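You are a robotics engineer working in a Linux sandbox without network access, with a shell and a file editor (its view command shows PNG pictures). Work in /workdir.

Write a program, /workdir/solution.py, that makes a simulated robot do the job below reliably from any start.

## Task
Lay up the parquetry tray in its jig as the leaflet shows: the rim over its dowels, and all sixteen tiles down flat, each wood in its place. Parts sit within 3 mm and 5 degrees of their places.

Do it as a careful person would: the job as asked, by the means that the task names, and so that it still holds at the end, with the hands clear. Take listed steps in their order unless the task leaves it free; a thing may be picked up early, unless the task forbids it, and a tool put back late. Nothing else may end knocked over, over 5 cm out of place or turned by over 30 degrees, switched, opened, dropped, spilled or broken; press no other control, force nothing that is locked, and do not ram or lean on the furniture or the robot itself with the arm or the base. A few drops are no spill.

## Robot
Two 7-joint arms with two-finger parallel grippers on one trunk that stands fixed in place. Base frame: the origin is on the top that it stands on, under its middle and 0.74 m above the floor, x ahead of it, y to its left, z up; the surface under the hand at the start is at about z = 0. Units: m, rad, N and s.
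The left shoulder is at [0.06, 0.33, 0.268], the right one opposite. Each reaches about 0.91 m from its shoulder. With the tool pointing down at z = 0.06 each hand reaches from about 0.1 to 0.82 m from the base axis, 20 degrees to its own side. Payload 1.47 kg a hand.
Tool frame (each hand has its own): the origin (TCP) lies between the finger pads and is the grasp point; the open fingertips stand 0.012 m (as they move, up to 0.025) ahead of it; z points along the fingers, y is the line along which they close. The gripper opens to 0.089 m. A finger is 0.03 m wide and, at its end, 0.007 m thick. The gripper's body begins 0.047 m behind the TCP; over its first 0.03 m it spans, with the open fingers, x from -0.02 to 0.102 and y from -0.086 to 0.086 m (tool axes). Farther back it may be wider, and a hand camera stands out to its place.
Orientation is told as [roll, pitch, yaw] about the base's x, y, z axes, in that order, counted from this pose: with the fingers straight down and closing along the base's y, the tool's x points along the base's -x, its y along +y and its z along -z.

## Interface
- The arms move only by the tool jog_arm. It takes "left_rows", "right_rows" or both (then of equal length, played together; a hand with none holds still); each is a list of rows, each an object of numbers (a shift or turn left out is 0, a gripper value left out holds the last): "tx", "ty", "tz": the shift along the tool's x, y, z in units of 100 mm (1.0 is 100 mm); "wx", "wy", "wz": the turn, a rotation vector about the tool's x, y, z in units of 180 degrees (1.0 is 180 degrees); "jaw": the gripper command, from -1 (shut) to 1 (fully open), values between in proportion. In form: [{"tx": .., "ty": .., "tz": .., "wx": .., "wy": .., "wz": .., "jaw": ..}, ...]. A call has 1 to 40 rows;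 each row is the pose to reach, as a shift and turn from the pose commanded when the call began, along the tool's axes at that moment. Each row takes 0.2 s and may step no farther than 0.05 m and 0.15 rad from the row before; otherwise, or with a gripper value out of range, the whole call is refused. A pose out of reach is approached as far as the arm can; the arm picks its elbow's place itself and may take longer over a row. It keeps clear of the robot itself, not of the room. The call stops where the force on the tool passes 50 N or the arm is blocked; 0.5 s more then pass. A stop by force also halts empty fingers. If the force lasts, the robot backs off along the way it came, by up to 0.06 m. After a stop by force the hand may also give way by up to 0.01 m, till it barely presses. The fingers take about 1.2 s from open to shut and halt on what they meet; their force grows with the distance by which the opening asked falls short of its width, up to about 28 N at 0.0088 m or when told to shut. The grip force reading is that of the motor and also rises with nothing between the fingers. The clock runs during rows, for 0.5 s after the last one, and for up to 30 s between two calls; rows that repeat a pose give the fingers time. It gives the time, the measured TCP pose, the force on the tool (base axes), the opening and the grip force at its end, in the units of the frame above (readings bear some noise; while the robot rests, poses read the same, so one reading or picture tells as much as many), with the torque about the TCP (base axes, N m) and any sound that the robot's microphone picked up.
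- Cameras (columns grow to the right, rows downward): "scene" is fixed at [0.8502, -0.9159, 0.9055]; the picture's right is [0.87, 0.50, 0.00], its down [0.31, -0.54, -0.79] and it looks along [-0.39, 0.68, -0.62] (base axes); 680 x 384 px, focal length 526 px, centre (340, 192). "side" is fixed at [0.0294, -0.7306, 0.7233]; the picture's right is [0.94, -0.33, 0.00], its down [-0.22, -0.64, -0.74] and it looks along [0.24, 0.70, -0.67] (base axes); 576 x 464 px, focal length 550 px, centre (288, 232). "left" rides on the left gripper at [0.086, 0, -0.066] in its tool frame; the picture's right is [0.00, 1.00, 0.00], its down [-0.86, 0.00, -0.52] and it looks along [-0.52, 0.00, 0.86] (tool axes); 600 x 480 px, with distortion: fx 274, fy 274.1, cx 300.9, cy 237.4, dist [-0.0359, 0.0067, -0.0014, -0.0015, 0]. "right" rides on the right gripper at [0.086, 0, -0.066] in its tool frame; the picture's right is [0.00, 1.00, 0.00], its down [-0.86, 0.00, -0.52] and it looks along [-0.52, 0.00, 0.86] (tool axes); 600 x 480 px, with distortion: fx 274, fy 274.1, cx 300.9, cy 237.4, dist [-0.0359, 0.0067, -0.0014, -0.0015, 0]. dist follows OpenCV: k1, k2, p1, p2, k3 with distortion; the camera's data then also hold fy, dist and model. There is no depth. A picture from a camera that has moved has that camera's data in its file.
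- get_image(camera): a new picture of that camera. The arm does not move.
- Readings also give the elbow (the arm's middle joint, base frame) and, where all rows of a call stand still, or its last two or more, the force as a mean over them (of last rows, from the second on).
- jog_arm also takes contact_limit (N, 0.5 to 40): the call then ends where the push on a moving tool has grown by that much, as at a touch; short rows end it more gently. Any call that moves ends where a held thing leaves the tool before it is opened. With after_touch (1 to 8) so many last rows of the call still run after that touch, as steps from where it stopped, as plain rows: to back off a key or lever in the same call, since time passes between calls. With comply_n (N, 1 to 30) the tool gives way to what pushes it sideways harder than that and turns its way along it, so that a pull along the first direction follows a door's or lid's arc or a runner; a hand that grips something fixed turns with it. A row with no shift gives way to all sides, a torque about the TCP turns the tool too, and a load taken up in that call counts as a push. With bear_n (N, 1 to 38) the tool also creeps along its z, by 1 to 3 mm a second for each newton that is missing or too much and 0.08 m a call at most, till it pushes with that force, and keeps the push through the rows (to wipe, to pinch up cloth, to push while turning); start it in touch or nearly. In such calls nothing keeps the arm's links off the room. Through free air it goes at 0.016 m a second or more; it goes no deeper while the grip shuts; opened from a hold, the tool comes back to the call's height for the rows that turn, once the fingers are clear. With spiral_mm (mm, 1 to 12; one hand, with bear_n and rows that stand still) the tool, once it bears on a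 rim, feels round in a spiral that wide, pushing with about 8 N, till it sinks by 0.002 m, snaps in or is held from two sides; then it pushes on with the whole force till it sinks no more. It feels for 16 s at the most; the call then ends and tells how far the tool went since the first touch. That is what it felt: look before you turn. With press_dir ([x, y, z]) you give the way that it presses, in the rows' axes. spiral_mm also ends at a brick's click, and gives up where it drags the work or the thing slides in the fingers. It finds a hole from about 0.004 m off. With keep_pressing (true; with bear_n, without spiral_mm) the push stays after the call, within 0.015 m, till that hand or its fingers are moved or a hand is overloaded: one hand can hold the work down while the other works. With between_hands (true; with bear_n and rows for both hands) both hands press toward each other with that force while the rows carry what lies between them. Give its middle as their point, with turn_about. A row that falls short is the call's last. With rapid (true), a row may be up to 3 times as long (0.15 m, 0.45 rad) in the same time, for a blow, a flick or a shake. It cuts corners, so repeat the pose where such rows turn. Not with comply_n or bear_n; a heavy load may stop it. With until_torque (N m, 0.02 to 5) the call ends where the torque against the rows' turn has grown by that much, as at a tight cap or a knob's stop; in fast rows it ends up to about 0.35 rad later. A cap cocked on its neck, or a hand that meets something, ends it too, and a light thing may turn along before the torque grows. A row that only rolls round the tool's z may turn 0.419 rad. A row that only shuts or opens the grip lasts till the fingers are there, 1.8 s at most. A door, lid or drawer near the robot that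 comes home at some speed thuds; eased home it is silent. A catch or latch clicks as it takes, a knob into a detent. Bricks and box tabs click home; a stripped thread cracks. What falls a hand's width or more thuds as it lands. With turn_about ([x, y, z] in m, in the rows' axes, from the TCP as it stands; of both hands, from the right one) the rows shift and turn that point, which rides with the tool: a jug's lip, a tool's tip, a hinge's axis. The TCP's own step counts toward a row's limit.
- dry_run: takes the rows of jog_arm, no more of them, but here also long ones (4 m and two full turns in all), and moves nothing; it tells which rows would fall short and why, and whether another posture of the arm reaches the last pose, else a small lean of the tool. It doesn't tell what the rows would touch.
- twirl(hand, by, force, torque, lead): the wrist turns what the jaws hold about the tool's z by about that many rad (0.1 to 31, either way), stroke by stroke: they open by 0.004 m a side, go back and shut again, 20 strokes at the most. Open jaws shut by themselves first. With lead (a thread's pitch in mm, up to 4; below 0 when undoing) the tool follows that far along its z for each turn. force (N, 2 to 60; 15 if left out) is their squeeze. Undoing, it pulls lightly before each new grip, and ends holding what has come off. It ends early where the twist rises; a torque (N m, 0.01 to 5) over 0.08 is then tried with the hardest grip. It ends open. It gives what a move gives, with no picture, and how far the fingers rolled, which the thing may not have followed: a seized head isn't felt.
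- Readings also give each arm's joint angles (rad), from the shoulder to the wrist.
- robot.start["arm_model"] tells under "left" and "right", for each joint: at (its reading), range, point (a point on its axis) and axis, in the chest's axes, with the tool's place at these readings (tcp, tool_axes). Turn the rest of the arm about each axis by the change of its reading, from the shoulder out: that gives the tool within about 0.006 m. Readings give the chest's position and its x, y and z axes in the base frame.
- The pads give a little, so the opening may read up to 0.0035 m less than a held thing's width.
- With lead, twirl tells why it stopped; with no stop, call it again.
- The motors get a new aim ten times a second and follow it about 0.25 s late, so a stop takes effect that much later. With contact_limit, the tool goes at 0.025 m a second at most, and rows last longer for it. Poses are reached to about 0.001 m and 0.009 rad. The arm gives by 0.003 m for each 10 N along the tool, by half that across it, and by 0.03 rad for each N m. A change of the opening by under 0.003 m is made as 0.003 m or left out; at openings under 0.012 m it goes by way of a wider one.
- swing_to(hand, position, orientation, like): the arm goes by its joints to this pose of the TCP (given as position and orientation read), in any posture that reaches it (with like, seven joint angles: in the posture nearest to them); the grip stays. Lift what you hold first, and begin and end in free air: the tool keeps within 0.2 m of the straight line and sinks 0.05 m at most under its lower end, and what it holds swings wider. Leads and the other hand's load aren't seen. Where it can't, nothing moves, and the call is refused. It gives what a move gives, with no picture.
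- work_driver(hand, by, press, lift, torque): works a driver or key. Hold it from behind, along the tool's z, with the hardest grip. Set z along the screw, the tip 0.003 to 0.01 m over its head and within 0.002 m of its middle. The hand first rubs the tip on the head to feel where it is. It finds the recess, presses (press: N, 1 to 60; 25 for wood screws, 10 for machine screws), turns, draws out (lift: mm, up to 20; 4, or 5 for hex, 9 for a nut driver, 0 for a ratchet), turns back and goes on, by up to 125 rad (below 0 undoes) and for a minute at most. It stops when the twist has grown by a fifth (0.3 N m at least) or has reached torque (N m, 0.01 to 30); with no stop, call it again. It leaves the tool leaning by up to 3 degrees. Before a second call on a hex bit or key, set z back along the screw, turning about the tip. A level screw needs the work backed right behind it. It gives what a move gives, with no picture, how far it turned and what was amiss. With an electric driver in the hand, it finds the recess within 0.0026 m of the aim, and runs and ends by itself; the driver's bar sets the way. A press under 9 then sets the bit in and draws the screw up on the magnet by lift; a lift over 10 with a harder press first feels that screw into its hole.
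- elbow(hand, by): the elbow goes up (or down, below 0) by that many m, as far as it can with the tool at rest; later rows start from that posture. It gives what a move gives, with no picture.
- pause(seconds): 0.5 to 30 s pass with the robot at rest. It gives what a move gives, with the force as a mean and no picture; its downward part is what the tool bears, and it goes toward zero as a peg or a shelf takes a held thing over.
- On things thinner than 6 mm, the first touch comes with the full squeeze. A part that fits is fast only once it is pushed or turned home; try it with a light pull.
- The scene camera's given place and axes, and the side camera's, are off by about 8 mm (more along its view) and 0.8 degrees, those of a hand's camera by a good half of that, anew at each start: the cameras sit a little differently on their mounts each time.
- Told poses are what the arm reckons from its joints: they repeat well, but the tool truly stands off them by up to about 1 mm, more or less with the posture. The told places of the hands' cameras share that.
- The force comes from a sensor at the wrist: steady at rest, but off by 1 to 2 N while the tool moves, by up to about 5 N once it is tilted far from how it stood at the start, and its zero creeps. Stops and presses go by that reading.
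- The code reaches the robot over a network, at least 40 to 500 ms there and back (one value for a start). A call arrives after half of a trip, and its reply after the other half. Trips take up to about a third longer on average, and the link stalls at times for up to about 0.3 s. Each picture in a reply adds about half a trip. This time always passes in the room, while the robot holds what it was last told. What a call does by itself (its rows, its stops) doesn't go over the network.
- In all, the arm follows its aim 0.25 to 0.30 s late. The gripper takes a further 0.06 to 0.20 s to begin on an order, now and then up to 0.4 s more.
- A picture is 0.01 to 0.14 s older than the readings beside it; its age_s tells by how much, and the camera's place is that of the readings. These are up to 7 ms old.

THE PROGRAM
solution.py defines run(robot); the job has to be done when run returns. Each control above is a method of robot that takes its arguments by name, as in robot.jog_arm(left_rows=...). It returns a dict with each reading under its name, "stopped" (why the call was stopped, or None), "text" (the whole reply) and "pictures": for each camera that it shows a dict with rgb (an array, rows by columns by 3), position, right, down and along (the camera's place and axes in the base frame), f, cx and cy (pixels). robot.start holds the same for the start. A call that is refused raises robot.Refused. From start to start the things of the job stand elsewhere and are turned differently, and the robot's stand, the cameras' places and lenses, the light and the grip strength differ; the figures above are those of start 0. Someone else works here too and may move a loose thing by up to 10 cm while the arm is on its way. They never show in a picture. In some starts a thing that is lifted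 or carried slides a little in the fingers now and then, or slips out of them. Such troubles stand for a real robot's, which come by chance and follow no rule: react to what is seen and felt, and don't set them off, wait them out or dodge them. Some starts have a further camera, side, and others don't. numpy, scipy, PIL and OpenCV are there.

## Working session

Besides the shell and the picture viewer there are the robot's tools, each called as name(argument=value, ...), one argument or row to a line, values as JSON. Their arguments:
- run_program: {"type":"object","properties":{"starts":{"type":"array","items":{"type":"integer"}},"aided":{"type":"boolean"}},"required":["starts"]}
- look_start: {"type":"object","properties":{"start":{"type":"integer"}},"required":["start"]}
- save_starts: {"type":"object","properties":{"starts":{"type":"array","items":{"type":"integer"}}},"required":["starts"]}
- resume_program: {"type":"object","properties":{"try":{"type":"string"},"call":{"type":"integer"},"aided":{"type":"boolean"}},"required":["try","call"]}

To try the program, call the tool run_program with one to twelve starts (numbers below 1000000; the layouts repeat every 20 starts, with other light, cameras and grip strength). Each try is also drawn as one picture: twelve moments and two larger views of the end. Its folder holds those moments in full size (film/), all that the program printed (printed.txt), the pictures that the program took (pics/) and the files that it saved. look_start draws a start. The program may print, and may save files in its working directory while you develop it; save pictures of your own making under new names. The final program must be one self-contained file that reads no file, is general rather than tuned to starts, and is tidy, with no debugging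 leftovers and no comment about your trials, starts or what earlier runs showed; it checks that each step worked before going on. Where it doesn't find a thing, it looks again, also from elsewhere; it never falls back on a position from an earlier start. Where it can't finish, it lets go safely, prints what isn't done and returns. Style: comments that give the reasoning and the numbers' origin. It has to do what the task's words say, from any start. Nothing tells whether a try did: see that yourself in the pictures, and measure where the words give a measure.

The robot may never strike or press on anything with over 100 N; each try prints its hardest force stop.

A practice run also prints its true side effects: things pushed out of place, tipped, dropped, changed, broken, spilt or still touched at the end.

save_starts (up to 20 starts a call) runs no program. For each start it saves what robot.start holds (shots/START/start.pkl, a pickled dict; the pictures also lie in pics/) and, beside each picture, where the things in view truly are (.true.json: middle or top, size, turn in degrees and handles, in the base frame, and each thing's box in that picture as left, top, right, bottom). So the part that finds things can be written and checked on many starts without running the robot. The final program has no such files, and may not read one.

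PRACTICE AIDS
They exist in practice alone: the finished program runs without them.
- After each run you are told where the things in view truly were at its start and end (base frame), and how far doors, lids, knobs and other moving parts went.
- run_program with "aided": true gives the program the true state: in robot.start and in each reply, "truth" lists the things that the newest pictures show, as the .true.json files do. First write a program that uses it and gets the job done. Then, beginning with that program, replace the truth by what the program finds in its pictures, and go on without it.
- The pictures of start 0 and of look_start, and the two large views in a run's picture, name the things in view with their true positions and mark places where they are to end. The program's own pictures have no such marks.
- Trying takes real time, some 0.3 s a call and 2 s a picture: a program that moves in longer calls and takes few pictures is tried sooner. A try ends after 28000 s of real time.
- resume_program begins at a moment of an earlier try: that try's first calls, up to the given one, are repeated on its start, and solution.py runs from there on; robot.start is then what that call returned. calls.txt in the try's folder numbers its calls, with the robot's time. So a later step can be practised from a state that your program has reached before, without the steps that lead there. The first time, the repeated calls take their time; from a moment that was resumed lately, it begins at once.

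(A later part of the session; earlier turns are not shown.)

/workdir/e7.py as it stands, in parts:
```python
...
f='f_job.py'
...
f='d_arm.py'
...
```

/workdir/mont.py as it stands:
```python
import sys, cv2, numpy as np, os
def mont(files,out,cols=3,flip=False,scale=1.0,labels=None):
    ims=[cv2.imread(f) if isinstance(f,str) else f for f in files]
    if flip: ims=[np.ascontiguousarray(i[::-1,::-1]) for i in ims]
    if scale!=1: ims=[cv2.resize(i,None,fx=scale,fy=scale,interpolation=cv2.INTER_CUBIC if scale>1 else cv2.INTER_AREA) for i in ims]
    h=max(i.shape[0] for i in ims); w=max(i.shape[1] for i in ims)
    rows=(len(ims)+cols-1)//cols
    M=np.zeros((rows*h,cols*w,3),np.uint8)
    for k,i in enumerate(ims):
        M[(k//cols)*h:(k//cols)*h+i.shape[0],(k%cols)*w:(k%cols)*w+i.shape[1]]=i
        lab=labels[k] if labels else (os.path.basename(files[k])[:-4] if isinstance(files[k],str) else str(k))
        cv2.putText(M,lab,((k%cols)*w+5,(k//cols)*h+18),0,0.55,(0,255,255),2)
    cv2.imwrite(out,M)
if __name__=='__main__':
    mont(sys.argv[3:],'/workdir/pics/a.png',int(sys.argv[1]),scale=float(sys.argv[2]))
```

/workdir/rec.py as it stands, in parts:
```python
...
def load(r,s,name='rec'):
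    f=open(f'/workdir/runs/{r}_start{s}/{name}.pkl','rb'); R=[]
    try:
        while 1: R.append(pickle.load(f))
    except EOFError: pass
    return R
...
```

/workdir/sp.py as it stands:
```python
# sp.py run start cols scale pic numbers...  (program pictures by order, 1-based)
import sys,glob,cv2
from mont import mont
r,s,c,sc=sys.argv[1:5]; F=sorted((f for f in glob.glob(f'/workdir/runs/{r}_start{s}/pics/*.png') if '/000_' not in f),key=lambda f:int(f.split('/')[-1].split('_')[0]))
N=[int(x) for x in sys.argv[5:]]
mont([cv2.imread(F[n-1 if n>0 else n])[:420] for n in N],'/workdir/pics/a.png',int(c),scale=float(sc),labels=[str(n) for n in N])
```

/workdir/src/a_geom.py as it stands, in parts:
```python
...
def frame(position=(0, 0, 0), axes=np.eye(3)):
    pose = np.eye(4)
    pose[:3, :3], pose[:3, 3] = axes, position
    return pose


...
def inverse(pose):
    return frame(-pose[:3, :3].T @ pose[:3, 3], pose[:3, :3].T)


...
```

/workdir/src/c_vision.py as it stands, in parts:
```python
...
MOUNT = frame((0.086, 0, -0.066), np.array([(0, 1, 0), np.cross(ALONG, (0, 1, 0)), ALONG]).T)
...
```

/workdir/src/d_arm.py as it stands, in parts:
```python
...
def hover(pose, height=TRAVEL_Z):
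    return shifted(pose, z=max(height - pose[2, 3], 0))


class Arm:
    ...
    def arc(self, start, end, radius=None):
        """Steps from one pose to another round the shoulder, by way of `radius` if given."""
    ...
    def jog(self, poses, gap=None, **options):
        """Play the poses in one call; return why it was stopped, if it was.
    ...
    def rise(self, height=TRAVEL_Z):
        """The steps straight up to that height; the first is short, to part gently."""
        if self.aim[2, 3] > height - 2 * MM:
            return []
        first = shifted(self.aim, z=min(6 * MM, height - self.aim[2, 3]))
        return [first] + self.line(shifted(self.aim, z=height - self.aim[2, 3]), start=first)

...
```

View /workdir/pics/a.png

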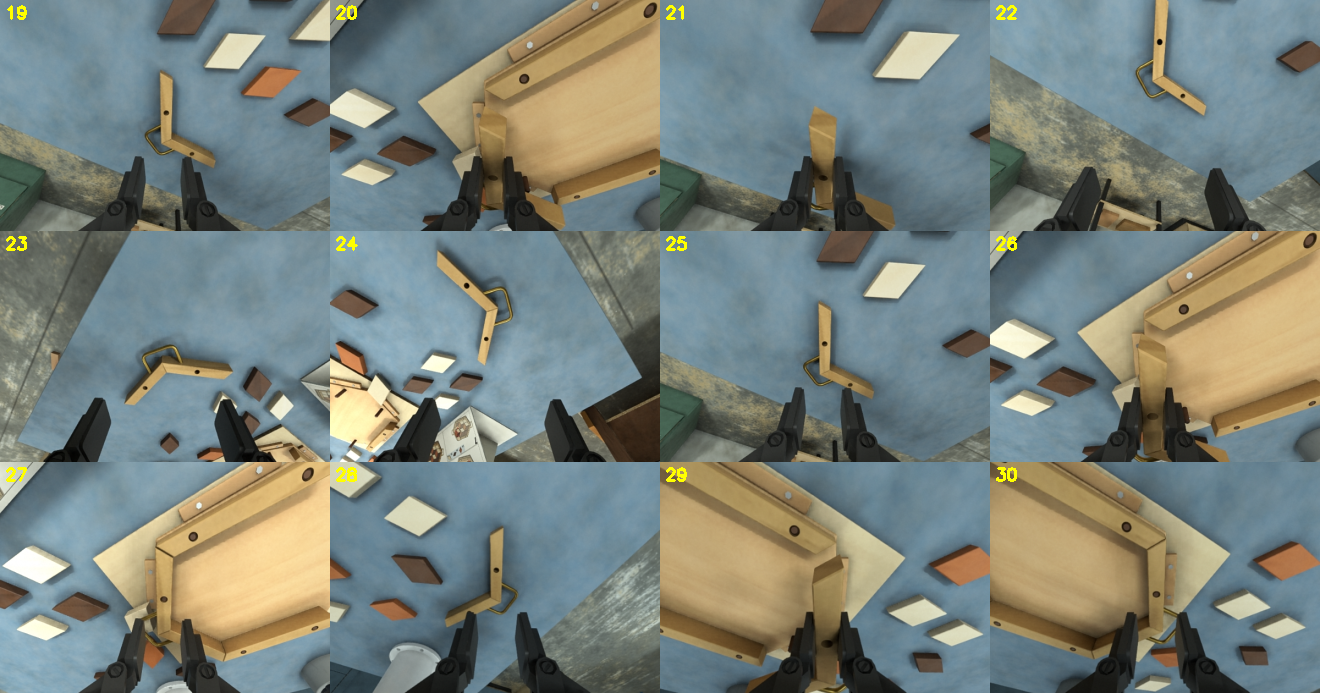

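```bash
cd /workdir; cat > t40.py <<'E'
import cv2,glob
from mont import mont
F=sorted(glob.glob('runs/025_start400/film/*.png'))
I=[cv2.imread(f) for f in F]
print(I[0].shape)
mont([i[130:350,280:620] for i in I],'pics/a.png',4,scale=1.0,labels=[f.split('_')[-1] for f in F])
E
python3 t40.py
```

```text
(400, 640, 3)
```

View /workdir/pics/a.png

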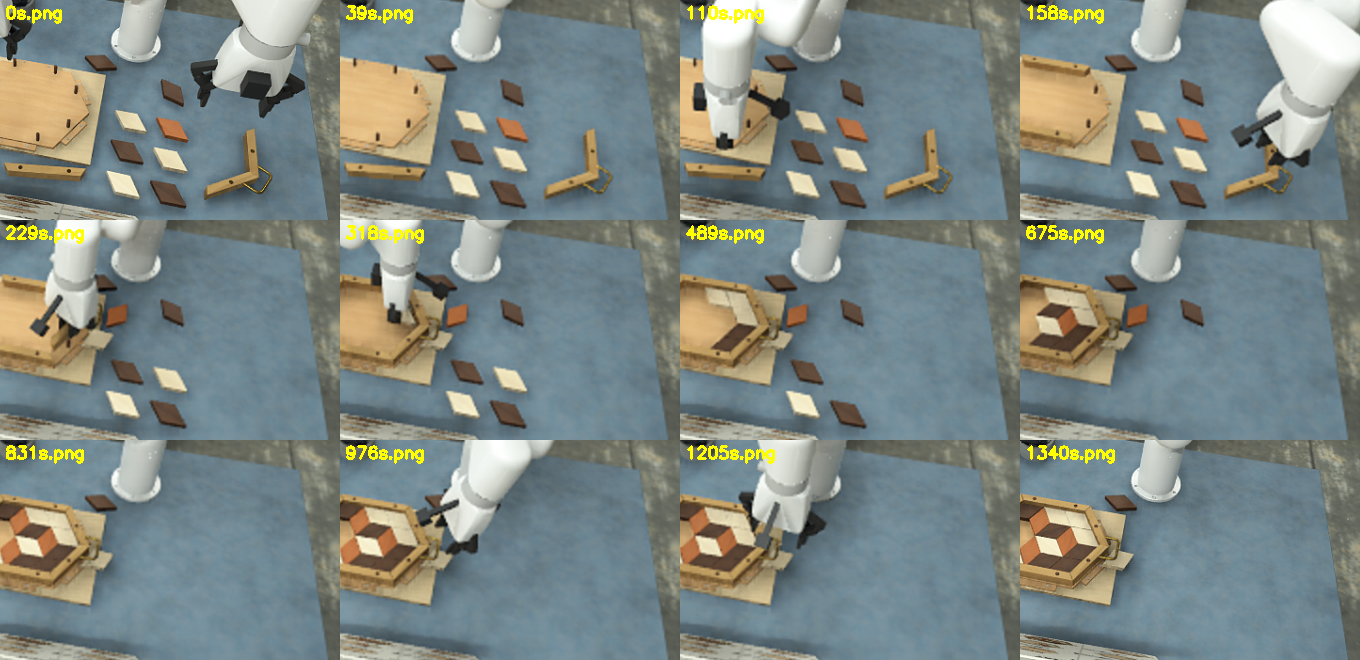

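```bash
cd /workdir; python3 sp.py 025 400 3 0.75 19 20 21 24 25 26; cat src/d_arm.py
```

```text
# ------------------------------------------------------------------------------ the arms

FULL_GAP = 88.7 * MM
DOWN = np.diag([1.0, -1.0, -1.0])       # the tool pointing down, its camera toward +x
TRAVEL_Z = 0.095    # TCP height at which a held part clears the rim and dowels by 20 mm
TOUCH = 4.0         # N: well above the sensor's 1 to 2 N of error in motion
CLEAR_Z = 0.06      # nothing that the hand carries goes lower while it travels
# Near 180 degrees of twist the last joint reaches its end and the arm contorts.
TWIST_LIMIT = 145 * DEG
# How near to its shoulder's axis the wrist comes, with the elbow at its end, by its height;
# and how far. It lies behind the TCP, so a leaning hand gets nearer than an upright one.
WRIST_HEIGHTS, NEAREST, FARTHEST, WRIST_BEHIND = (0.19, 0.26), (0.226, 0.184), 0.71, 0.22
# The robot keeps each hand this far from the axes of its own arm's base and of the post
# between the arms, and this far from that of the other arm's base.
OWN_BASE, OTHER_BASE = 0.085, 0.175

# A part in the fingers: the tool's pose on it and its width between them, and the pose and
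# the opening with which it can be put down again.
Hold = collections.namedtuple('Hold', 'part grip width spot opening')


class Trouble(Exception):
    """A step did not work out; it may be tried again from a fresh look."""


@functools.lru_cache
def hand_points(gap):
    """Points on the lower surfaces of the fingers, their links, the body and the camera."""
    tip, half = tip_ahead(gap), gap / 2
    # A finger ends in a plate 7 mm thick; 7.7 mm behind its tip a block makes it 13 mm.
    layers = [(0.015, half, tip), (0.015, half + 0.0035, tip), (0.015, half + 0.007, tip),
              (0.012, half + 0.013, tip - 0.0077), (0.016, half + 0.03, tip - 0.035)]
    points = [(x, side * y, z) for width, y, z in layers for side in (1, -1)
              for x in np.linspace(-width, width, 7)]
    # The plate's narrow sides face downward too when the hand leans.
    points += [(x, side * y, tip - back * MM) for x in (-0.015, 0.015) for side in (1, -1)
               for y in (half, half + 0.007) for back in (6, 12, 18, 24)]
    points += [(x, y, -0.047) for x in (-0.02, 0, 0.02)
               for y in np.linspace(-half - 0.045, half + 0.045, 9)]
    points += [(x, y, -0.047) for x in np.linspace(0.04, 0.102, 5) for y in (-0.03, 0, 0.03)]
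    return np.array(points)


def tool_over(spot, heading, lean, gap):
    """The tool's pose with its fingertips over a spot, their lowest corner at the spot's height.
    It leans about the line along which it closes, so that the pads stay upright. Then only
    their low corners bear, about 10 mm from their middle; those are put over the spot."""
    back = 10 * MM * np.clip(lean / (17 * DEG), -1, 1)
    return (flat(*spot, heading) @ nudge([-back, 0, 15 * MM * abs(np.sin(lean)), 0, lean, 0])
            @ frame((0, 0, tip_ahead(gap)), DOWN))


def width_across(part, grip):
    """A rail on its side is held between its top and its underside."""
    return HEIGHT[part.kind] if abs(grip[2, 1]) > 0.7 else WIDTH[part.kind]


def hover(pose, height=TRAVEL_Z):
    return shifted(pose, z=max(height - pose[2, 3], 0))


class Arm:
    def __init__(self, robot, name):
        self.robot, self.name = robot, name
        self.side = 1 if name == 'left' else -1
        self.shoulder, self.other_shoulder = (
            np.add(robot.start['arm_model'][side]['point'][0], robot.start['chest position'])[:2]
            for side in ('left', 'right')[::self.side])
        self.mount, self.table, self.held, self.parked = MOUNT, None, None, False
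        self.failed = []    # poses at which something went wrong; others are then preferred
        self.read(robot.start)
        self.aim, self.readings, self.arrived, self.touched = self.pose, 1, True, False

    def call(self, control, **arguments):
        try:
            return getattr(self.robot, control)(**arguments)
        except self.robot.Refused as refusal:
            raise Trouble(str(refusal)) from refusal

    def read(self, reply):
        turn = Rotation.from_euler('xyz', reply[self.name + '_orientation']).as_matrix()
        self.pose = frame(reply[self.name + '_position'], turn @ np.diag([-1.0, 1.0, -1.0]))
        self.gap = reply[self.name + '_finger_gap']
        self.joints = reply[self.name + '_joint angles']
        self.force = np.array(reply[self.name + '_ft_force'])
        if self.held:
            self.held.part.pose = self.pose @ inverse(self.held.grip)

    def look(self):
        return View(self.call('get_image', camera=self.name)['pictures'][self.name], self)

    def extent(self):
        """Points on the hand and on what it holds, in the tool frame. A long part that slides
        and tips in the fingers hangs some 15 mm lower."""
        points = [hand_points(FULL_GAP)]
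        if self.held:
            load = apply(inverse(self.held.grip), self.held.part.corners)
            points += [load, load + (0, 0, 15 * MM * (self.held.part.kind != 'tile'))]
        return np.vstack(points)

    # Poses are planned round the shoulder, where they part into what each joint does:
    # (bearing, radius, height, sideways tilt, lean of the wrist outward, twist).

    def polar(self, pose):
        x, y = pose[:2, 3] - self.shoulder
        bearing = np.arctan2(y, x)
        turn = Rotation.from_matrix(flat(yaw=-bearing)[:3, :3] @ pose[:3, :3] @ DOWN)
        return np.r_[bearing, np.hypot(x, y), pose[2, 3], turn.as_euler('XYZ')]

    def at(self, bearing, radius, height, tilt=0.0, lean=0.0, twist=0.0):
        turn = Rotation.from_euler('XYZ', (tilt, lean, twist)).as_matrix() @ DOWN
        return flat(*self.shoulder, yaw=bearing) @ frame((radius, 0, height), turn)

    def effort(self, pose, gap=0.05):
        """How awkward a pose is for this arm: 0 if easy, infinite if beyond it."""
        wrist = pose[:3, 3] - WRIST_BEHIND * pose[:3, 2]
        x, y = wrist[:2] - self.shoulder
        radius, twist = np.hypot(x, y), wrap(yaw_of(pose) - np.arctan2(y, x))
        folding = radius - np.interp(wrist[2], WRIST_HEIGHTS, NEAREST)
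        if abs(twist) > TWIST_LIMIT or folding < 0 or radius > FARTHEST:
            return np.inf
        hand = apply(pose, hand_points(gap))[:, :2]
        own = np.linalg.norm([hand, hand - self.shoulder], axis=2).min() - OWN_BASE
        hand = np.array([pose[:3, 3], apply(pose, MOUNT[:3, 3]), wrist])[:, :2]
        other = np.linalg.norm(hand - self.other_shoulder, axis=1).min() - OTHER_BASE
        if min(own, other) < 0:
            return np.inf
        failures = sum(unlike(hover(pose, 1), hover(failed, 1)) < 8 * MM for failed in self.failed
                       if apart(pose, failed) < 8 * MM)
        return ((twist / TWIST_LIMIT) ** 4 + ((radius - 0.42) / 0.25) ** 4 + 6 * failures
                + (max(0.045 - folding, 0) + max(0.07 - other, 0) + 8 * max(0.01 - own, 0)) / 0.02)

    def arc(self, start, end, radius=None):
        """Steps from one pose to another round the shoulder, by way of `radius` if given."""
        corners = [self.polar(start), self.polar(end)]
        if radius:
            corners[1:1] = [np.r_[corner[0], min(corner[1], radius), corner[2:]]
                            for corner in corners]
        poses = []
        for a, b in zip(corners, corners[1:]):
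            bearing, out, up, tilt, lean, twist = b - a
            shift = np.linalg.norm((bearing * max(a[1], b[1]), out, up))
            turn = np.linalg.norm((bearing + twist, abs(tilt) + abs(lean)))
            count = int(np.ceil(max(shift / 0.045, turn / 0.135, abs(twist) / 0.2)))
            poses += [self.at(*(a + (b - a) * (i + 1) / count)) for i in range(count)]
        return poses or [end]

    def rows(self, poses, gap=None):
        rows, turn = [], np.zeros(3)
        for pose in poses:
            shift, short = np.split(twist_of(inverse(self.aim) @ pose), 2)
            # Past half a circle, a rotation vector has to go on growing instead of flipping over.
            turn = min((short + laps * 2 * np.pi * unit(short) for laps in (0, -1, 1)),
                       key=lambda vector: np.linalg.norm(vector - turn))
            values = np.r_[shift / 0.1, turn / np.pi].tolist()
            rows.append(dict(zip(('tx', 'ty', 'tz', 'wx', 'wy', 'wz'), values)))
            if gap is not None:
                rows[-1]['jaw'] = float(np.clip(2 * gap / FULL_GAP - 1, -1, 1))
        return {self.name + '_rows': rows}

    def jog(self, poses, gap=None, **options):
        """Play the poses in one call; return why it was stopped, if it was.

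        Rows count from the pose last commanded, which isn't told, and the joints settle up to
        1 mm off it. So `aim` keeps to the pose asked for, and drifts only slowly toward the
        readings. A touch or a press leaves it as far along as the tool got; any other stop
        starts it afresh."""
        self.parked = False
        if 'bear_n' in options:
            options['press_dir'] = (-self.aim[2, :3]).tolist()
        reply = self.call('jog_arm', **self.rows(poses, gap), **options)
        self.read(reply)
        asked, stopped = poses[-1], reply['stopped']
        self.touched = bool(stopped) and "row's line" in stopped
        if self.touched or 'bear_n' in options:
            way = unit(asked[:3, 3] - self.aim[:3, 3]) if self.touched else UP
            asked = shifted(asked, *(way * (way @ (self.pose[:3, 3] - asked[:3, 3]))))
        miss = twist_of(inverse(asked) @ self.pose)
        self.arrived = np.linalg.norm(miss[:3]) < 2.5 * MM and np.linalg.norm(miss[3:]) < 0.03
        if (stopped and not self.touched) or not self.arrived or 'spiral_mm' in options:
            self.aim, self.readings = self.pose, 1
        elif options:
            self.aim = asked
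        else:
            self.readings = min(self.readings + 1, 7)
            self.aim = asked @ nudge(miss / self.readings)
        if self.held and (self.gap < self.held.width - 6 * MM or 'left the tool' in str(stopped)):
            self.held = None
            raise Trouble('it slipped out of the fingers')
        if 'contact_limit' in options and not (stopped or self.arrived):
            # Something gave way slowly enough not to stop the call, yet held the hand back.
            self.touched = 'out of reach' not in reply['text']
        return stopped

    def give_up_at(self, pose, why):
        self.failed.append(pose)
        raise Trouble(why or f'the {self.name} arm fell short')

    def follow(self, poses, gap=None):
        """Go through free air. A call holds 40 rows of up to 0.05 m and 0.15 rad each, and
        turns of under half a circle."""
        while poses:
            poses = [step for start, end in zip([self.aim] + poses, poses)
                     for step in self.line(end, 0.048, start, 0.145)]
            turns = [np.linalg.norm(twist_of(inverse(self.aim) @ pose)[3:]) for pose in poses[:40]]
            count = next((i for i, turn in enumerate(turns) if turn > 2.9), len(turns))
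            stopped = self.jog(poses[:count], gap)
            if not stopped and not self.arrived:
                self.raise_elbow()
                stopped = self.jog(self.line(poses[count - 1]), gap)
            if stopped or not self.arrived:
                self.give_up_at(poses[-1], stopped)
            poses = poses[count:]

    def line(self, end, step=0.04, start=None, turn=0.13):
        start = self.aim if start is None else start
        way = twist_of(inverse(start) @ end)
        count = int(max(np.linalg.norm(way[:3]) / step, np.linalg.norm(way[3:]) / turn)) + 1
        return [start @ nudge(way * (i + 1) / count) for i in range(count)]

    def feel(self, end, limit=TOUCH, step=0.04):
        """Go slowly to a pose; return whether the hand touched something on the way."""
        stopped = self.jog(self.line(end, step), contact_limit=limit)
        if not self.touched and (stopped or not self.arrived):
            self.give_up_at(end, stopped)
        return self.touched

    def reach_in(self, end):
        """Go the last of the way to a pose among things, where nothing is to be met."""
        if self.feel(end):
            self.give_up_at(end, 'the hand met something on its way down')

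    def set_gap(self, gap):
        self.jog([self.aim], gap)

    def take(self, part, grip, spot):
        """Shut the fingers on a part, and tell whether they hold it. Asked for 10 mm under its
        width, they squeeze with all their force."""
        width, opening = width_across(part, grip), self.gap
        self.set_gap(width - 10 * MM if part.kind == 'tile' else 0)
        log('gripped', self.gap / MM, self.force)
        if width - 4.5 * MM < self.gap < width + 2 * MM:
            self.held = Hold(part, grip, width, spot, opening)
        else:
            self.set_gap(opening)
        return self.held is not None

    def let_go(self, opening):
        self.held = None
        self.set_gap(opening)

    def rise(self, height=TRAVEL_Z):
        """The steps straight up to that height; the first is short, to part gently."""
        if self.aim[2, 3] > height - 2 * MM:
            return []
        first = shifted(self.aim, z=min(6 * MM, height - self.aim[2, 3]))
        return [first] + self.line(shifted(self.aim, z=height - self.aim[2, 3]), start=first)

    def raise_elbow(self):
        """Moves by the tool let the elbow wander sideways, which the third joint shows."""
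        if abs(self.joints[2]) > 0.45:
            self.read(self.call('elbow', hand=self.name, by=0.4))
            self.aim, self.readings = self.pose, 1

    def swing_home(self):
        """Go by the joints to the arm's own side, into a posture with the elbow straight up."""
        home = self.home()
        turn = Rotation.from_matrix(home[:3, :3] @ np.diag([-1.0, 1.0, -1.0])).as_euler('xyz')
        self.read(self.call('swing_to', hand=self.name, position=home[:3, 3].tolist(),
                            orientation=turn.tolist(), like=[-np.pi / 2, -0.3, 0, 2, 0, 1.4, 0]))
        self.aim, self.readings, self.parked = self.pose, 1, True

    def home(self):
        return self.at(self.side * np.pi / 2, 0.42, 0.33)
```

View /workdir/pics/a.png

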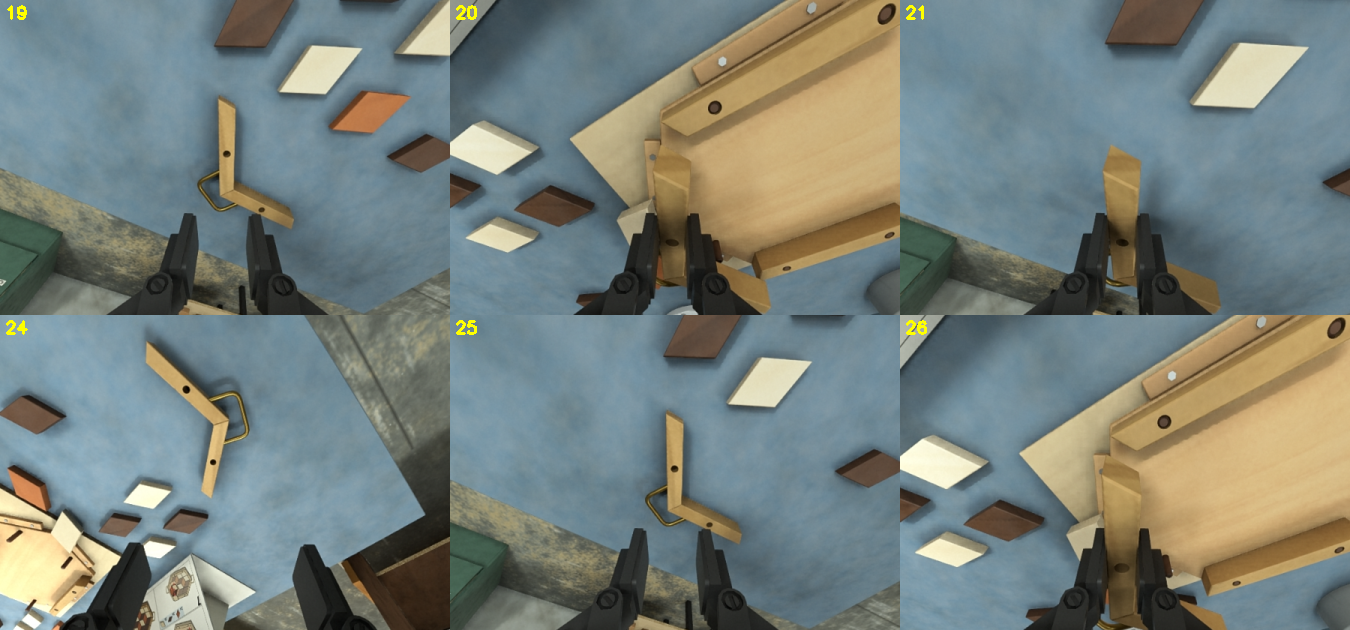

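```bash
cd /workdir; cat src/z_dev.py; cat build.sh; cat src/x_state.py; python3 - <<'E'
import json
for n in ('075','078','085','091','097'):
    import os
    f=f'runs/025_start400/pics/{n}_left.json'
    if os.path.exists(f):
        d=json.load(open(f)); print(n,{k:d[k] for k in d if k in('position','right','down','along','time_s','age_s')})
E
cmp solution.py final_1.py && echo same
```

```text
# ---- dev shim
import pickle, time, traceback, os
VERBOSE = True
np.set_printoptions(precision=2, suppress=True, linewidth=200)
_F = open(os.environ.get('LOGFILE', 'log.txt'), 'w')
_S = {'t': 0, 'n': 0, 'pic': 0}
def log(*a, start=None):
    if start is not None: log.start = start; return
    print('%4d %6.1f' % (_S['n'], _S['t']), *[('%.2f' % x) if isinstance(x, (float, np.floating)) else x for x in a], file=_F, flush=True)
class _Rec:
    def __init__(s, r):
        s.r = r; s.start = r.start; s.Refused = r.Refused; s.f = open('rec.pkl', 'wb') if not os.environ.get('LOGFILE') else open(os.devnull, 'wb'); s.dump('start', {}, r.start)
    def dump(s, name, kw, rep):
        if isinstance(rep, dict):
            rep = dict(rep); rep['pictures'] = {c: {k: v for k, v in p.items() if k != 'rgb'} for c, p in (rep.get('pictures') or {}).items()}
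        pickle.dump((name, kw, rep), s.f); s.f.flush()
    def __getattr__(s, name):
        def call(**kw):
            _S['n'] += 1
            try: rep = getattr(s.r, name)(**kw)
            except s.Refused as e:
                s.dump(name, kw, str(e)); log('REFUSED', name, e); raise
            s.dump(name, kw, rep); _S['truth'] = rep.get('truth') or _S.get('truth'); _S['t'] = rep.get('time_s', _S['t'])
            if name == 'dry_run' and 'short' in rep['text']: log('  dry', rep['text'][:130])
            if name == 'jog_arm' and rep['stopped'] and 'as much as was asked' not in rep['stopped']: log('STOPPED', rep['stopped'])
            return rep
        return call
_look = Arm.look; _init = Job.__init__; _SN = open('snap.pkl', 'wb')
def _job_init(s, r): _S['job'] = s; _init(s, r)
def _look2(a):
    v = _look(a); j = _S['job'].scene; _S['pic'] += 1; log('PIC', _S['pic'])
    pickle.dump(dict(n=_S['n'], arm=a.name, pose=a.pose, gap=a.gap, mount=a.mount, table=a.table, jig=j.jig and j.jig.pose, leaflet=j.leaflet and j.leaflet.pose,
                     laid={PLACES.index(k): k.pose for k in j.laid}, held=a.held and (a.held.part.kind, a.held.grip), handled=_S['job'].handled and (_S['job'].handled.kind, _S['job'].handled.pose, _S['job'].handled.wood), loose=[(p.kind, p.pose, p.wood) for p in j.loose], bare=np.packbits(j.bare)), _SN); _SN.flush()
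    return v
Arm.look = _look2; Job.__init__ = _job_init
def _true(job, tag):
    T = _S.get('truth')
    if not T: return
    T = T['things'] if isinstance(T, dict) else T
    c = np.round(job.scene.jig.pose[:2, 3], 2); out = []
    for k, p in enumerate(PLACES):
        at = c + p.pose[:2, 3]
        if p.kind == 'end': at = c + (0, np.sign(p.pose[1, 3]) * 0.12)
        near = [t for t in T if np.linalg.norm(np.array(t['centre'][:2]) - at) < 0.012]
        for t in near[:1]: d = (np.array(t['centre'][:2]) - at) / MM; out.append('%d:%.1f,%.1f(%.1f)' % (k, *d, np.hypot(*d)))
    log('TRUE', tag, *out)
_snug, _review = Job.snug_rim, Job.review
def _snug2(s):
    log('SNUG'); return _snug(s)
def _review2(s):
    r = _review(s); _true(s, 'after'); return r
Job.snug_rim, Job.review = _snug2, _review2
_run = run
def run(robot):
    try: _run(_Rec(robot))
    except Exception:
        log(traceback.format_exc()); print(traceback.format_exc()[-80:])

#!/bin/bash
cd /workdir; cat src/a_geom.py src/b_kit.py src/c_vision.py src/d_arm.py src/e_scene.py src/f_job.py $@ src/z_dev.py > solution.py; python3 -m py_compile solution.py && wc -l solution.py

import pickle as _p, base64 as _b, zlib as _z
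_ST = _p.loads(_z.decompress(_b.b64decode("eJzNWHs4VFsbdxm5RDcUR3RBcsQpVHLslpK20pGK8jmVhqaGM4PGTKSUrlKTxEZ0Ocqliy6kdNFYLknlUGHcKpckMi5dnBTi22NmT1dM3+l7nrP+mGfN+/7etX/vu97f2s/agaSIbHWJvhGATWZLemK2zmxpMoOOsWUY7uupTIxN8vbyoWDs0Z4suvcmIxc3LwbFiM6iMd3JDAZ5E8ZWdGFQ3Lw8fZgMlhsTC8cD+5AYW9ZzrQASjtlK7MasJF2xIGwpNtlW0pZkS9qDUeXYMmuZm7wp/CCpdWZY8F6BX5otaYHZ2dkt7MVH34+tBBNzDbYKVEHvpwSk8YAiN1HrbW816Lbobin3MALzdVlSMXJlAMvwP1SP25vrKh8z0nhwxwm5kuRNdFBR2LGsLiEdkg1TNH5zXQO0FBere4VToc1hp9Wve9ug27YKZJPTNSAx4HgJMJwGW3o92RtDQaxhjZLGho1sGboXy5OJUWWpCvw0qYqfJ6mC085R25/coWcOHlmajsZW8ODjLEaiTmwNnBXfNeLh1cvAvMZ8VE9vGzDo0XthcHc6bButkC6/3xGEpS1vCklzBYGkGRrnLRxhmM4pyI/T4ynrh63ggcign/f6Ol2EYtGWYZJdaZRv8JTG/4zEN8D04wZQVb9VfkX15ySryOmaVp2JhlaCUni4rx8w8zfs3He9eGaO+eNm6OzQha1xTu97nknO5mbcWWpZVQws8/rsYEmIABe6egyJka8xe75C4/245Pmg6WHjbYcGyQzpFtfckfkaGURG+yaRfab4ms4WK3NZGoW8jkYZeI+IiC/XaDt123ZmcK3ILrtSxWRS4iELIR5KjNvNW3It5Iu4l+Bz3GBDyJREI7uvxXAl2kr0x3Xk51L59k4FfsVSONY4LNWLDSYa/ftZPnq/1eMmM1wsodhK9pfD3K8ZilYUMoQE8/8rQ6nvYNiPyr6uYTttecCFtOx+GHwnQ+n/pYZfrPRVDYUM+83oexiy2DI0L/4bYhX+/iAx3b95xHyUmeKi3cUzFJpBwIID97ilVbBdwosxcz/GeZwTpMZbW0XYgZIQV23+fJL+i1iOOd34aDirDNyY6iUDJp1AjnBrQ4/cDEcIKtoXd5ssdI3liEOZPcSXTPNkMfHXEdV5ILK+nuMDrA2eA5PSrssnlRugcXrzEcnbNzgTPqSlyrrkEnbgJ8TNe6JpMTnjAQf6GoaOu8oFHQ5pNnJpDxC0J9Uejk4XkW04ZPETr1g5QxyyVPJgLLdWz9iuLF0NIhNcnCR7eNDTzSjO8mIW4pNJSXh+vpywAwJnWhnV+eKnHM68sQ2OK2oKQWhFXQ2yIBnpiXmXY3zjjoilbVtYir61xg9iOTIvaKvN9RpgFOY/7FcbHtyVpDjJvGwHJ6l+7GTnwieEHRC4Bvda+0kRJ5C4DdMi0u4WgoWHSq6kDYvmvLpkHVZEjeEQT98brL1js0o2ItbGy9DJ3niDDsY16+VqORPnGhA15k/Nk9t5EKv0HhK8PQrpdB1/k5VQTNgBgdP1d9YxNlnAuXKrbEqH5n3gOyplrF/SHs59M4eW4COYqKI6K5NypquWiNWkVN/BWLoteWmbalQGrDtnH7hY3AIzKsuusrkYh22p2l2gnUnYAYFb3GGtVdQYxlGL9h2d4ncPSLQXZshOiUaqyoMNb2kHiyq68VH0H7fflYvHctB9D1NNt1CbWwOG62asaDzIg4u21FyzCz/DSTE1aT58pRyMENgBgfOcvrFQcXkCZ5bu1qF5S7igfc7x+3IuF5F2e1oabU2kiOWqhCP+tdt6xdr3wWvZqJ+fS/WuAlbzGrjak5rhHcO9jgu1D3OsaRfuSKkXgbkCOyBw6a9C710ffZjzANxRSZErBfaZbUtvOcYiZWbTXFwO7BSxpGe0na5bPUksDbGHuFEpDMamQdsTW5l+Rqm+Gv5VGNCMZPAge7P929gOH0RfU/Vha2IxENoBgXttv+XZnutxnDOGgfrvegohFt8eYe50Eom3yTSUPhsiIvtuTVHyopJG8TZ+UJZGMVfkRmiVQfYNRvGL0hbYpnuS6hl1FVnHLctVicgDQjsgcJF+necyp3sgwebFmSv/KoBr83wjm2T/RPxDrxt42KaJRARYEaF7R3J/kIg2FQRdnnLhIby2qp1tktUKg9JI/vfDMhBHY+c51jfzgdAOCFy06Q6KBeUxMifs7cGaJi7c96pN4S/DCo7aLl4Jg1woYrksOy4qOWOieIfnoLXsXkm/qzu/BL7uKDqh7twKHeAwU8uuFESqbrX81IRa8EpgBwTu4Yc9ByrfhiGt5axmmkIRXDGt1cFuqg+ypUD66OmQSyKWXYvMwnaqirnjg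0pd6fwumxHLquGrn7helxt4sDE7e2VyFORs3FW4//W9J0BoBwQuNCL2d3vz80hK3qn3cl2FUKtAt+OZ6U0OXb2+PZFyWdSXz+8pLLct6vlBfXl/1lk6c28trDQsrGy51QSNF1k6Lwo/zUkmdVYexQ8koR0QuDJOZPmrKQmc+qQb1yydufBp3OIsnd5A5EiS4fX9KskilisSrIPUXd/8oL48Ra7a9+BOJeSGpOmOHtEC030fJ+UNYSCK57tXqx0pBkI7IHAK6csBnRHBCfA/1qtxlgtPI5eXLl4VgUw0v4Y1BfmIWMoYr8+Zb/BavGNz0B0vjVGTsGvOh6XNDpqp5m0wIOdWSMXW40je39HLtN3LQYnADsqFOF7WnIKWD/LIDuld8RNXFkDbLXKjtrr7IzFbEJ0zucdEfan5vnnFE4NmsWtJYZPIDLoP/+aE36Eo6/q/6ol3fWJ1UbWdqtaDN5VHt3O38eD41D8UJq+qgeTt2k4Bv14GjpuN6S/w6yrm0Ol57uEGkOM6M+c23Rme25l6sF7ZDu7Lvnh0N0YHvl7y8aPwOJZvdPLjbTwgdaxeKVHqvFgX9n9yUfd4rGGVFGxkxe0x67uo7xF9zvlndfk3fMj4kR8w9mAs/vebtRTaJ63Dn0mRmfwLDQraDLAKS79IFDap25tomW9FYW3gqyl6iTNRS8my211FPqUoLK9TVbowm4aCTnREvv7q42gmicN6SqJtpOBVJ3uu77sb8VfLlPOad0h/byhqKZxQ+qwSxst7s1SrUUuJTdxncTv1KP1j4dnC1uEWqfWopbz1Tck4z18GwnYGuTdPeUbBrZWBC9ZtdukHi7P09nL3ZBIswYVrS3i7ta6hgKvFn41DiQ2giOGGF5Jm+A8PjUJBzXSwpeUQFQV3r45xeqpOEbgx/1r0gspmFFTnkrZ7SbijoKBuWUdhxRjB4kWjynzUuu1RUDohcinHYgb+lNFBBlKKC8Vyl854yhtrZYiC4igd5rKQN/ji2QdXTv47h8I/IfzcfYgcCcofJ/Dlpzk2+dEmUuW5KKjtUr3i05T6RQkqjVJuGd9zQmHdfIXERb/sRGF927FLhsOWC9w1097FhhrWoKAxnx/Ow1vE4ngzTPldUAKeWZtp6QlXHHcmfGhNVTEKL6HWuK1MGH1l6HC99Kko4C1sf1k+7wEKLV1/K3p1plvgNidyFE0I5hT2EB+a+1pKX5bBgkFhSzPdvLEvqhOxfYjOk19QcMWgOIesbElhyzO9vGguZD+KqEJEPVBgcubnqY7GZNEDBTREVgIHP3UTfz6ZiFiyiLMIF5qHhKSEhIBcuw9JOgai4EZ9leo9WizO0s/QDPX6GQUf4oMXzdsyDYUnYua4WNdcQcEbGZVfO/SU0UzpjLnOrW7jKR5SgnX+xSrzGPqRokhDcGCJ9eNOSz+c93THHBSW0HNLzfb8B9cFvws3C1WQyW8+JQ0UFq3ukyDuXqJeKOviLXBXZPJaOq168K476hvzh30KLpIAaLMtP0ws95ODfbpFYXTjbH7tUZClbGkXfzoLz1DlY4ZfCwx8KjBYuvHO5VlOI1DQ8vbDhF6jBV9keF37JP/pKDjZp3cb/CDGFdDVQBdE18WD+ruaqih4MZt/2uAZxir39aMgusGU1LSQjbuf8s+GBTdQWPaoPaj7uo4wuk+dSni0BPXR/nMb+hHYN1rXQ1OQISEuj3FE+4rKEiPF0sUPBRSG8l8FGvIUjwkfqyISFSTk87lqBhbVQMxYLJbRfwHcPGsS")))
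_ainit = Arm.__init__
def _arm_init(s, robot, name):
    robot.start.setdefault('arm_model', _ST['model']); _ainit(s, robot, name)
Arm.__init__ = _arm_init
def _prepare(self):
    for a in self.arms: a.mount, a.table = _ST['arms'][a.name]; a.parked = apart(a.pose, a.home()) < 0.01
    self.jig = Part('jig', _ST['jig']); self.leaflet = None if _ST['leaflet'] is None else Part('leaflet', _ST['leaflet'])
    self.laid = {PLACES[k]: p for k, p in _ST['laid'].items()}; self.loose = [Part(*x) for x in _ST['loose']]
    for p in self.loose: p.range, p.score = 0.3, 0.8
    if 'bare' in _ST: self.bare = np.unpackbits(_ST['bare']).reshape(self.bare.shape).astype(bool)
Job.prepare = _prepare
075 {'position': [0.4038, 0.0119, 0.1866], 'right': [-1.0, 0.0055, -0.0005], 'down': [0.0044, 0.8558, 0.5174], 'along': [0.0033, 0.5173, -0.8558], 'age_s': 0.124}
078 {'position': [0.4859, -0.0971, 0.2359], 'right': [-1.0, -0.0032, 0.0008], 'down': [-0.0024, 0.8555, 0.5177], 'along': [-0.0023, 0.5177, -0.8555], 'age_s': 0.104}
085 {'position': [0.2135, 0.0119, 0.1738], 'right': [-1.0, -0.0013, -0.0013], 'down': [-0.0018, 0.8563, 0.5164], 'along': [0.0004, 0.5164, -0.8563], 'age_s': 0.096}
091 {'position': [0.2134, 0.0131, 0.1864], 'right': [-1.0, -0.0013, -0.0022], 'down': [-0.0023, 0.8566, 0.5158], 'along': [0.0011, 0.5158, -0.8566], 'age_s': 0.12}
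097 {'position': [0.4667, 0.4801, 0.2362], 'right': [-0.857, -0.5152, -0.0015], 'down': [-0.4417, 0.7333, 0.5169], 'along': [-0.2653, 0.4436, -0.856], 'age_s': 0.119}
same
```

```bash
cd /workdir; cat src/a_geom.py | sed -n 1,241p
```

```text
"""Lay up the parquetry tray: two rails and two ends over the dowels, then sixteen tiles.

The hand cameras survey the table and are calibrated on the jig. Each part is found by its
footprint, located by fitting its edges to a close picture, checked in the fingers, lowered by
feel and looked at in its place. A part that has been moved or has fallen is searched for and
taken up again. At the end the whole tray is measured.

Units are metres, radians and newtons; a pose is a 4 x 4 matrix in the base frame.
"""
import collections
import functools
import itertools

import cv2
import numpy as np
from scipy.spatial.transform import Rotation

# ------------------------------------------------------------------------------ geometry

MM = 0.001
DEG = np.pi / 180
SIN60 = np.sqrt(3) / 2
UP = np.array([0.0, 0.0, 1.0])


def frame(position=(0, 0, 0), axes=np.eye(3)):
    pose = np.eye(4)
    pose[:3, :3], pose[:3, 3] = axes, position
    return pose


def flat(x=0.0, y=0.0, z=0.0, yaw=0.0):
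    c, s = np.cos(yaw), np.sin(yaw)
    return frame((x, y, z), [[c, -s, 0], [s, c, 0], [0, 0, 1]])


def nudge(twist):
    """The pose for a shift and a rotation vector."""
    return frame(twist[:3], cv2.Rodrigues(np.array(twist[3:], float))[0])


def twist_of(pose):
    return np.r_[pose[:3, 3], Rotation.from_matrix(pose[:3, :3]).as_rotvec()]


def inverse(pose):
    return frame(-pose[:3, :3].T @ pose[:3, 3], pose[:3, :3].T)


def apply(pose, points):
    return np.asarray(points) @ pose[:3, :3].T + pose[:3, 3]


def shifted(pose, x=0.0, y=0.0, z=0.0):
    return frame(pose[:3, 3] + (x, y, z), pose[:3, :3])


def yaw_of(pose):
    return np.arctan2(pose[1, 0], pose[0, 0])


def wrap(angle, period=2 * np.pi):
    return (angle + period / 2) % period - period / 2


def unit(vectors):
    return vectors / np.maximum(np.linalg.norm(vectors, axis=-1, keepdims=True), 1e-12)


def apart(a, b):
    """The level distance between two poses."""
    return np.linalg.norm(a[:2, 3] - b[:2, 3])


def unlike(a, b):
    """How far two poses differ: the larger of the shift and of the turn on a 40 mm arm."""
    twist = twist_of(inverse(a) @ b)
    return max(np.linalg.norm(twist[:3]), 0.04 * np.linalg.norm(twist[3:]))


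def cheapest(options, extra=lambda *option: 0):
    """Of options (cost, ...), the one whose cost plus `extra` is least; None if none is finite.
    The extra cost is slow to work out, so it is asked only of those that may still win."""
    best, least = None, np.inf
    for cost, *option in sorted(options, key=lambda option: option[0]):
        if cost >= least:
            break
        cost += extra(*option)
        if cost < least:
            best, least = (cost, *option), cost
    return best


def box(x0, x1, y0, y1):
    return [(x0, y0), (x1, y0), (x1, y1), (x0, y1)]


def circle(centre, radius, count=16):
    angles = np.arange(count) * 2 * np.pi / count
    return np.add(centre, radius * np.c_[np.cos(angles), np.sin(angles)])


class Prism:
    """A convex outline drawn out from z0 to z1, with its edges rounded."""

    def __init__(self, outline, z0, z1, rounding=0.5 * MM, joint=None, foot=True):
        """`joint` numbers a side that lies against another prism and so shows no edge.
        Without `foot`, the lower edges are hidden or too faint to be used."""
        self.outline, self.top, self.rounding = np.array(outline, float), z1, rounding
        count = len(self.outline)
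        along = unit(np.roll(self.outline, -1, 0) - self.outline)
        out = np.c_[along[:, 1], -along[:, 0], np.zeros(count)]
        out *= np.sign(cv2.contourArea(self.outline.astype(np.float32), True))
        self.normals = np.vstack([out, UP, -UP])
        self.offsets = np.r_[(out[:, :2] * self.outline).sum(1), z1, -z0]
        before = np.roll(out, 1, 0)
        core = np.c_[self.outline, np.zeros(count)]
        core -= rounding * (out + before) / (1 + (out * before).sum(1, keepdims=True))
        high, low = core + (z1 - rounding) * UP, core + (z0 + rounding) * UP
        edges = []
        for i in range(count):
            j = (i + 1) % count
            if i != joint:
                edges.append((high[i], high[j], out[i], UP, count < 16))
                if foot:
                    edges.append((low[i], low[j], out[i], -UP, False))
                if j != joint and (foot or count == 16):
                    edges.append((low[j], high[j], out[i], out[j], False))
        self.start, self.end, self.face_a, self.face_b, self.crease = map(np.array, zip(*edges))

    def distance(self, points):
        """How far points lie outside (a lower bound; below zero inside)."""
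        return (points @ self.normals.T - self.offsets).max(-1)

    def hides(self, eye, points, grow):
        """Whether the lines of sight pass through the prism, grown sideways. Its top is
        taken as 2 mm lower, so that it hides no edge that lies level with it."""
        offsets = self.offsets + np.r_[np.full(len(self.outline), grow), -2 * MM, 0]
        rate = (points - eye) @ self.normals.T
        reach = (offsets - self.normals @ eye) / np.where(rate == 0, 1e-12, rate)
        enter = np.where(rate < 0, reach, 0).max(1)
        return enter < np.minimum(np.where(rate >= 0, reach, 1).min(1), 1)

    def edge_points(self, eye, spacing):
        """Points, tangents and weights along the edges that show from the eye, `spacing`
        rad apart. A rounded crease shows less sharply than an outline, and counts half."""
        sight = unit(eye - self.start)
        a, b = (sight * self.face_a).sum(1), (sight * self.face_b).sum(1)
        outline = (a > 0) != (b > 0)
        counts = np.linalg.norm(sight - unit(eye - self.end), axis=1) / spacing
        # Long edges get ten points at most, so that a part's short ends count as well.
        counts = np.clip(counts.astype(int), len(self.outline) == 16, 10)
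        counts *= outline | (self.crease & (np.minimum(a, b) > 0.1))
        index = np.repeat(np.arange(len(counts)), counts)
        share = np.concatenate([(np.arange(n) + 0.75) / (n + 0.5) for n in counts])
        span = (self.end - self.start)[index]
        points = self.start[index] + span * share[:, None]
        middle = unit(self.face_a + self.face_b)[index]
        grazed = unit(np.cross(span, points - eye))
        grazed *= np.sign((grazed * middle).sum(1, keepdims=True))
        points += self.rounding * np.where(outline[index, None], grazed, middle)
        return points, unit(span), np.where(outline[index], 1.0, 0.5)


class Part:
    """A rigid thing at a pose: prisms, and the mouths of holes as (x, y, z)."""

    def __init__(self, kind, pose, wood=None):
        self.kind, self.pose, self.wood = kind, pose, wood
        self.prisms, self.holes = SHAPES[kind], HOLES.get(kind, ())
        self.outlines = [prism.outline for prism in self.prisms]
        self.corners, ends = (np.vstack([getattr(prism, name) for prism in self.prisms])
                              for name in ('start', 'end'))
        self.edges = np.stack([self.corners + share * (ends - self.corners)
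                               for share in np.linspace(0.1, 0.9, 4)], 1)
        self.skin = np.vstack([self.corners, *self.edges])
        self.score = 0.0        # how well its outline matched when it was last seen,
        self.range = np.inf     # and from how far that was

    @property
    def tilt(self):
        return np.arccos(min(self.pose[2, 2], 1))

    @property
    def astray(self):
        """Whether it lies any other way than flat on the table."""
        return self.pose[2, 3] > 3 * MM or self.tilt > 4 * DEG

    @property
    def on_its_side(self):
        return self.kind == 'rail' and abs(self.pose[2, 1]) > 0.7

    def body(self, shares=(0.3, 0.7)):
        """Points halfway up inside it, at these shares of the way from its middle outward."""
        points = []
        for prism in self.prisms:
            middle = prism.outline.mean(0)
            points += [np.r_[middle + share * (corner - middle), prism.top / 2]
                       for share in shares for corner in prism.outline]
        return np.array(points)

    def distance(self, points):
        points = apply(inverse(self.pose), points)
        return min(prism.distance(points).min() for prism in self.prisms)

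    def hides(self, eye, points, grow=1 * MM):
        back = inverse(self.pose)
        eye, points = apply(back, eye), apply(back, points)
        return np.any([prism.hides(eye, points, grow) for prism in self.prisms], axis=0)

    def edge_points(self, eye, spacing):
        eye, found = apply(inverse(self.pose), eye), []
        for prism in self.prisms:
            points, tangents, weights = prism.edge_points(eye, spacing)
            for other in self.prisms:
                if other is not prism and len(points):
                    weights = weights * ~other.hides(eye, points, 1 * MM)
            found.append((points, tangents, weights))
        ring = np.c_[circle((0, 0), 1), np.zeros(16)]
        for hole in self.holes:
            if unit(eye - hole)[2] > 0.3:
                found.append((hole + HOLE_RADIUS * ring, np.cross(UP, ring), np.ones(16)))
        points, tangents, weights = map(np.concatenate, zip(*found))
        shown = weights > 0
        return (apply(self.pose, points[shown]), tangents[shown] @ self.pose[:3, :3].T,
                weights[shown])


def clearance(points, parts):
    return min((part.distance(points) for part in parts), default=np.inf)


def overlap(a, b):
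    """Whether two parts, seen from above, share more than 3 square centimetres."""
    return apart(a.pose, b.pose) < 0.25 and any(
        cv2.intersectConvexConvex(*(
            cv2.convexHull(apply(part.pose, prism.start)[:, :2].astype(np.float32) / MM)
            for part, prism in ((a, one), (b, other))))[0] > 300
        for one in a.prisms for other in b.prisms)
```

```bash
cd /workdir; cat > src/x_watch.py <<'E'

def run(robot):
    robot.start.setdefault('arm_model', {'left': {'point': [[0.06, 0.33, 0]]}, 'right': {'point': [[0.06, -0.33, 0]]}})
    arm = Arm(robot, 'left')
    d = GOAL
    cam = frame(d['position'], np.array([d['right'], d['down'], d['along']]).T)
    u, _, vt = np.linalg.svd(cam[:3, :3]); cam[:3, :3] = u @ vt
    goal = cam @ inverse(MOUNT)
    print(arm.pose[:3, 3], goal[:3, 3], arm.gap)
    start = hover(arm.aim)
    way = arm.rise(start[2, 3])
    n = len(way)
    way = way + arm.arc(start, goal)
    print(n, len(way), np.array([w[:3, 3] for w in way]).round(3))
    for chunk in [way[:n]] + [way[i:i + 2] for i in range(n, len(way), 2)]:
        arm.jog(chunk)
        r = robot.get_image(camera='scene')
        robot.get_image(camera='left')
        print(arm.pose[:3, 3].round(3), round(arm.gap, 4), [(t['name'], t['centre']) for t in r['truth'] if 'end' in t['name']] if isinstance(r.get('truth'), list) else r.get('truth', {}).keys())
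E
python3 - <<'E'
import json
d=json.load(open('/workdir/runs/025_start400/pics/103_left.json'))
open('/workdir/src/x_goal.py','w').write('\nGOAL=%r\n'%{k:d[k] for k in('position','right','down','along')})
E
cat src/a_geom.py src/b_kit.py src/c_vision.py src/d_arm.py src/x_goal.py src/x_watch.py > solution.py; echo "def log(*a,**k): pass" >> solution.py; python3 -m py_compile solution.py; cat src/x_goal.py
```

```text
GOAL={'position': [0.4339, 0.1622, 0.1734], 'right': [-0.5044, -0.8634, 0.0023], 'down': [-0.7377, 0.4323, 0.5185], 'along': [-0.4487, 0.2598, -0.8551]}
```

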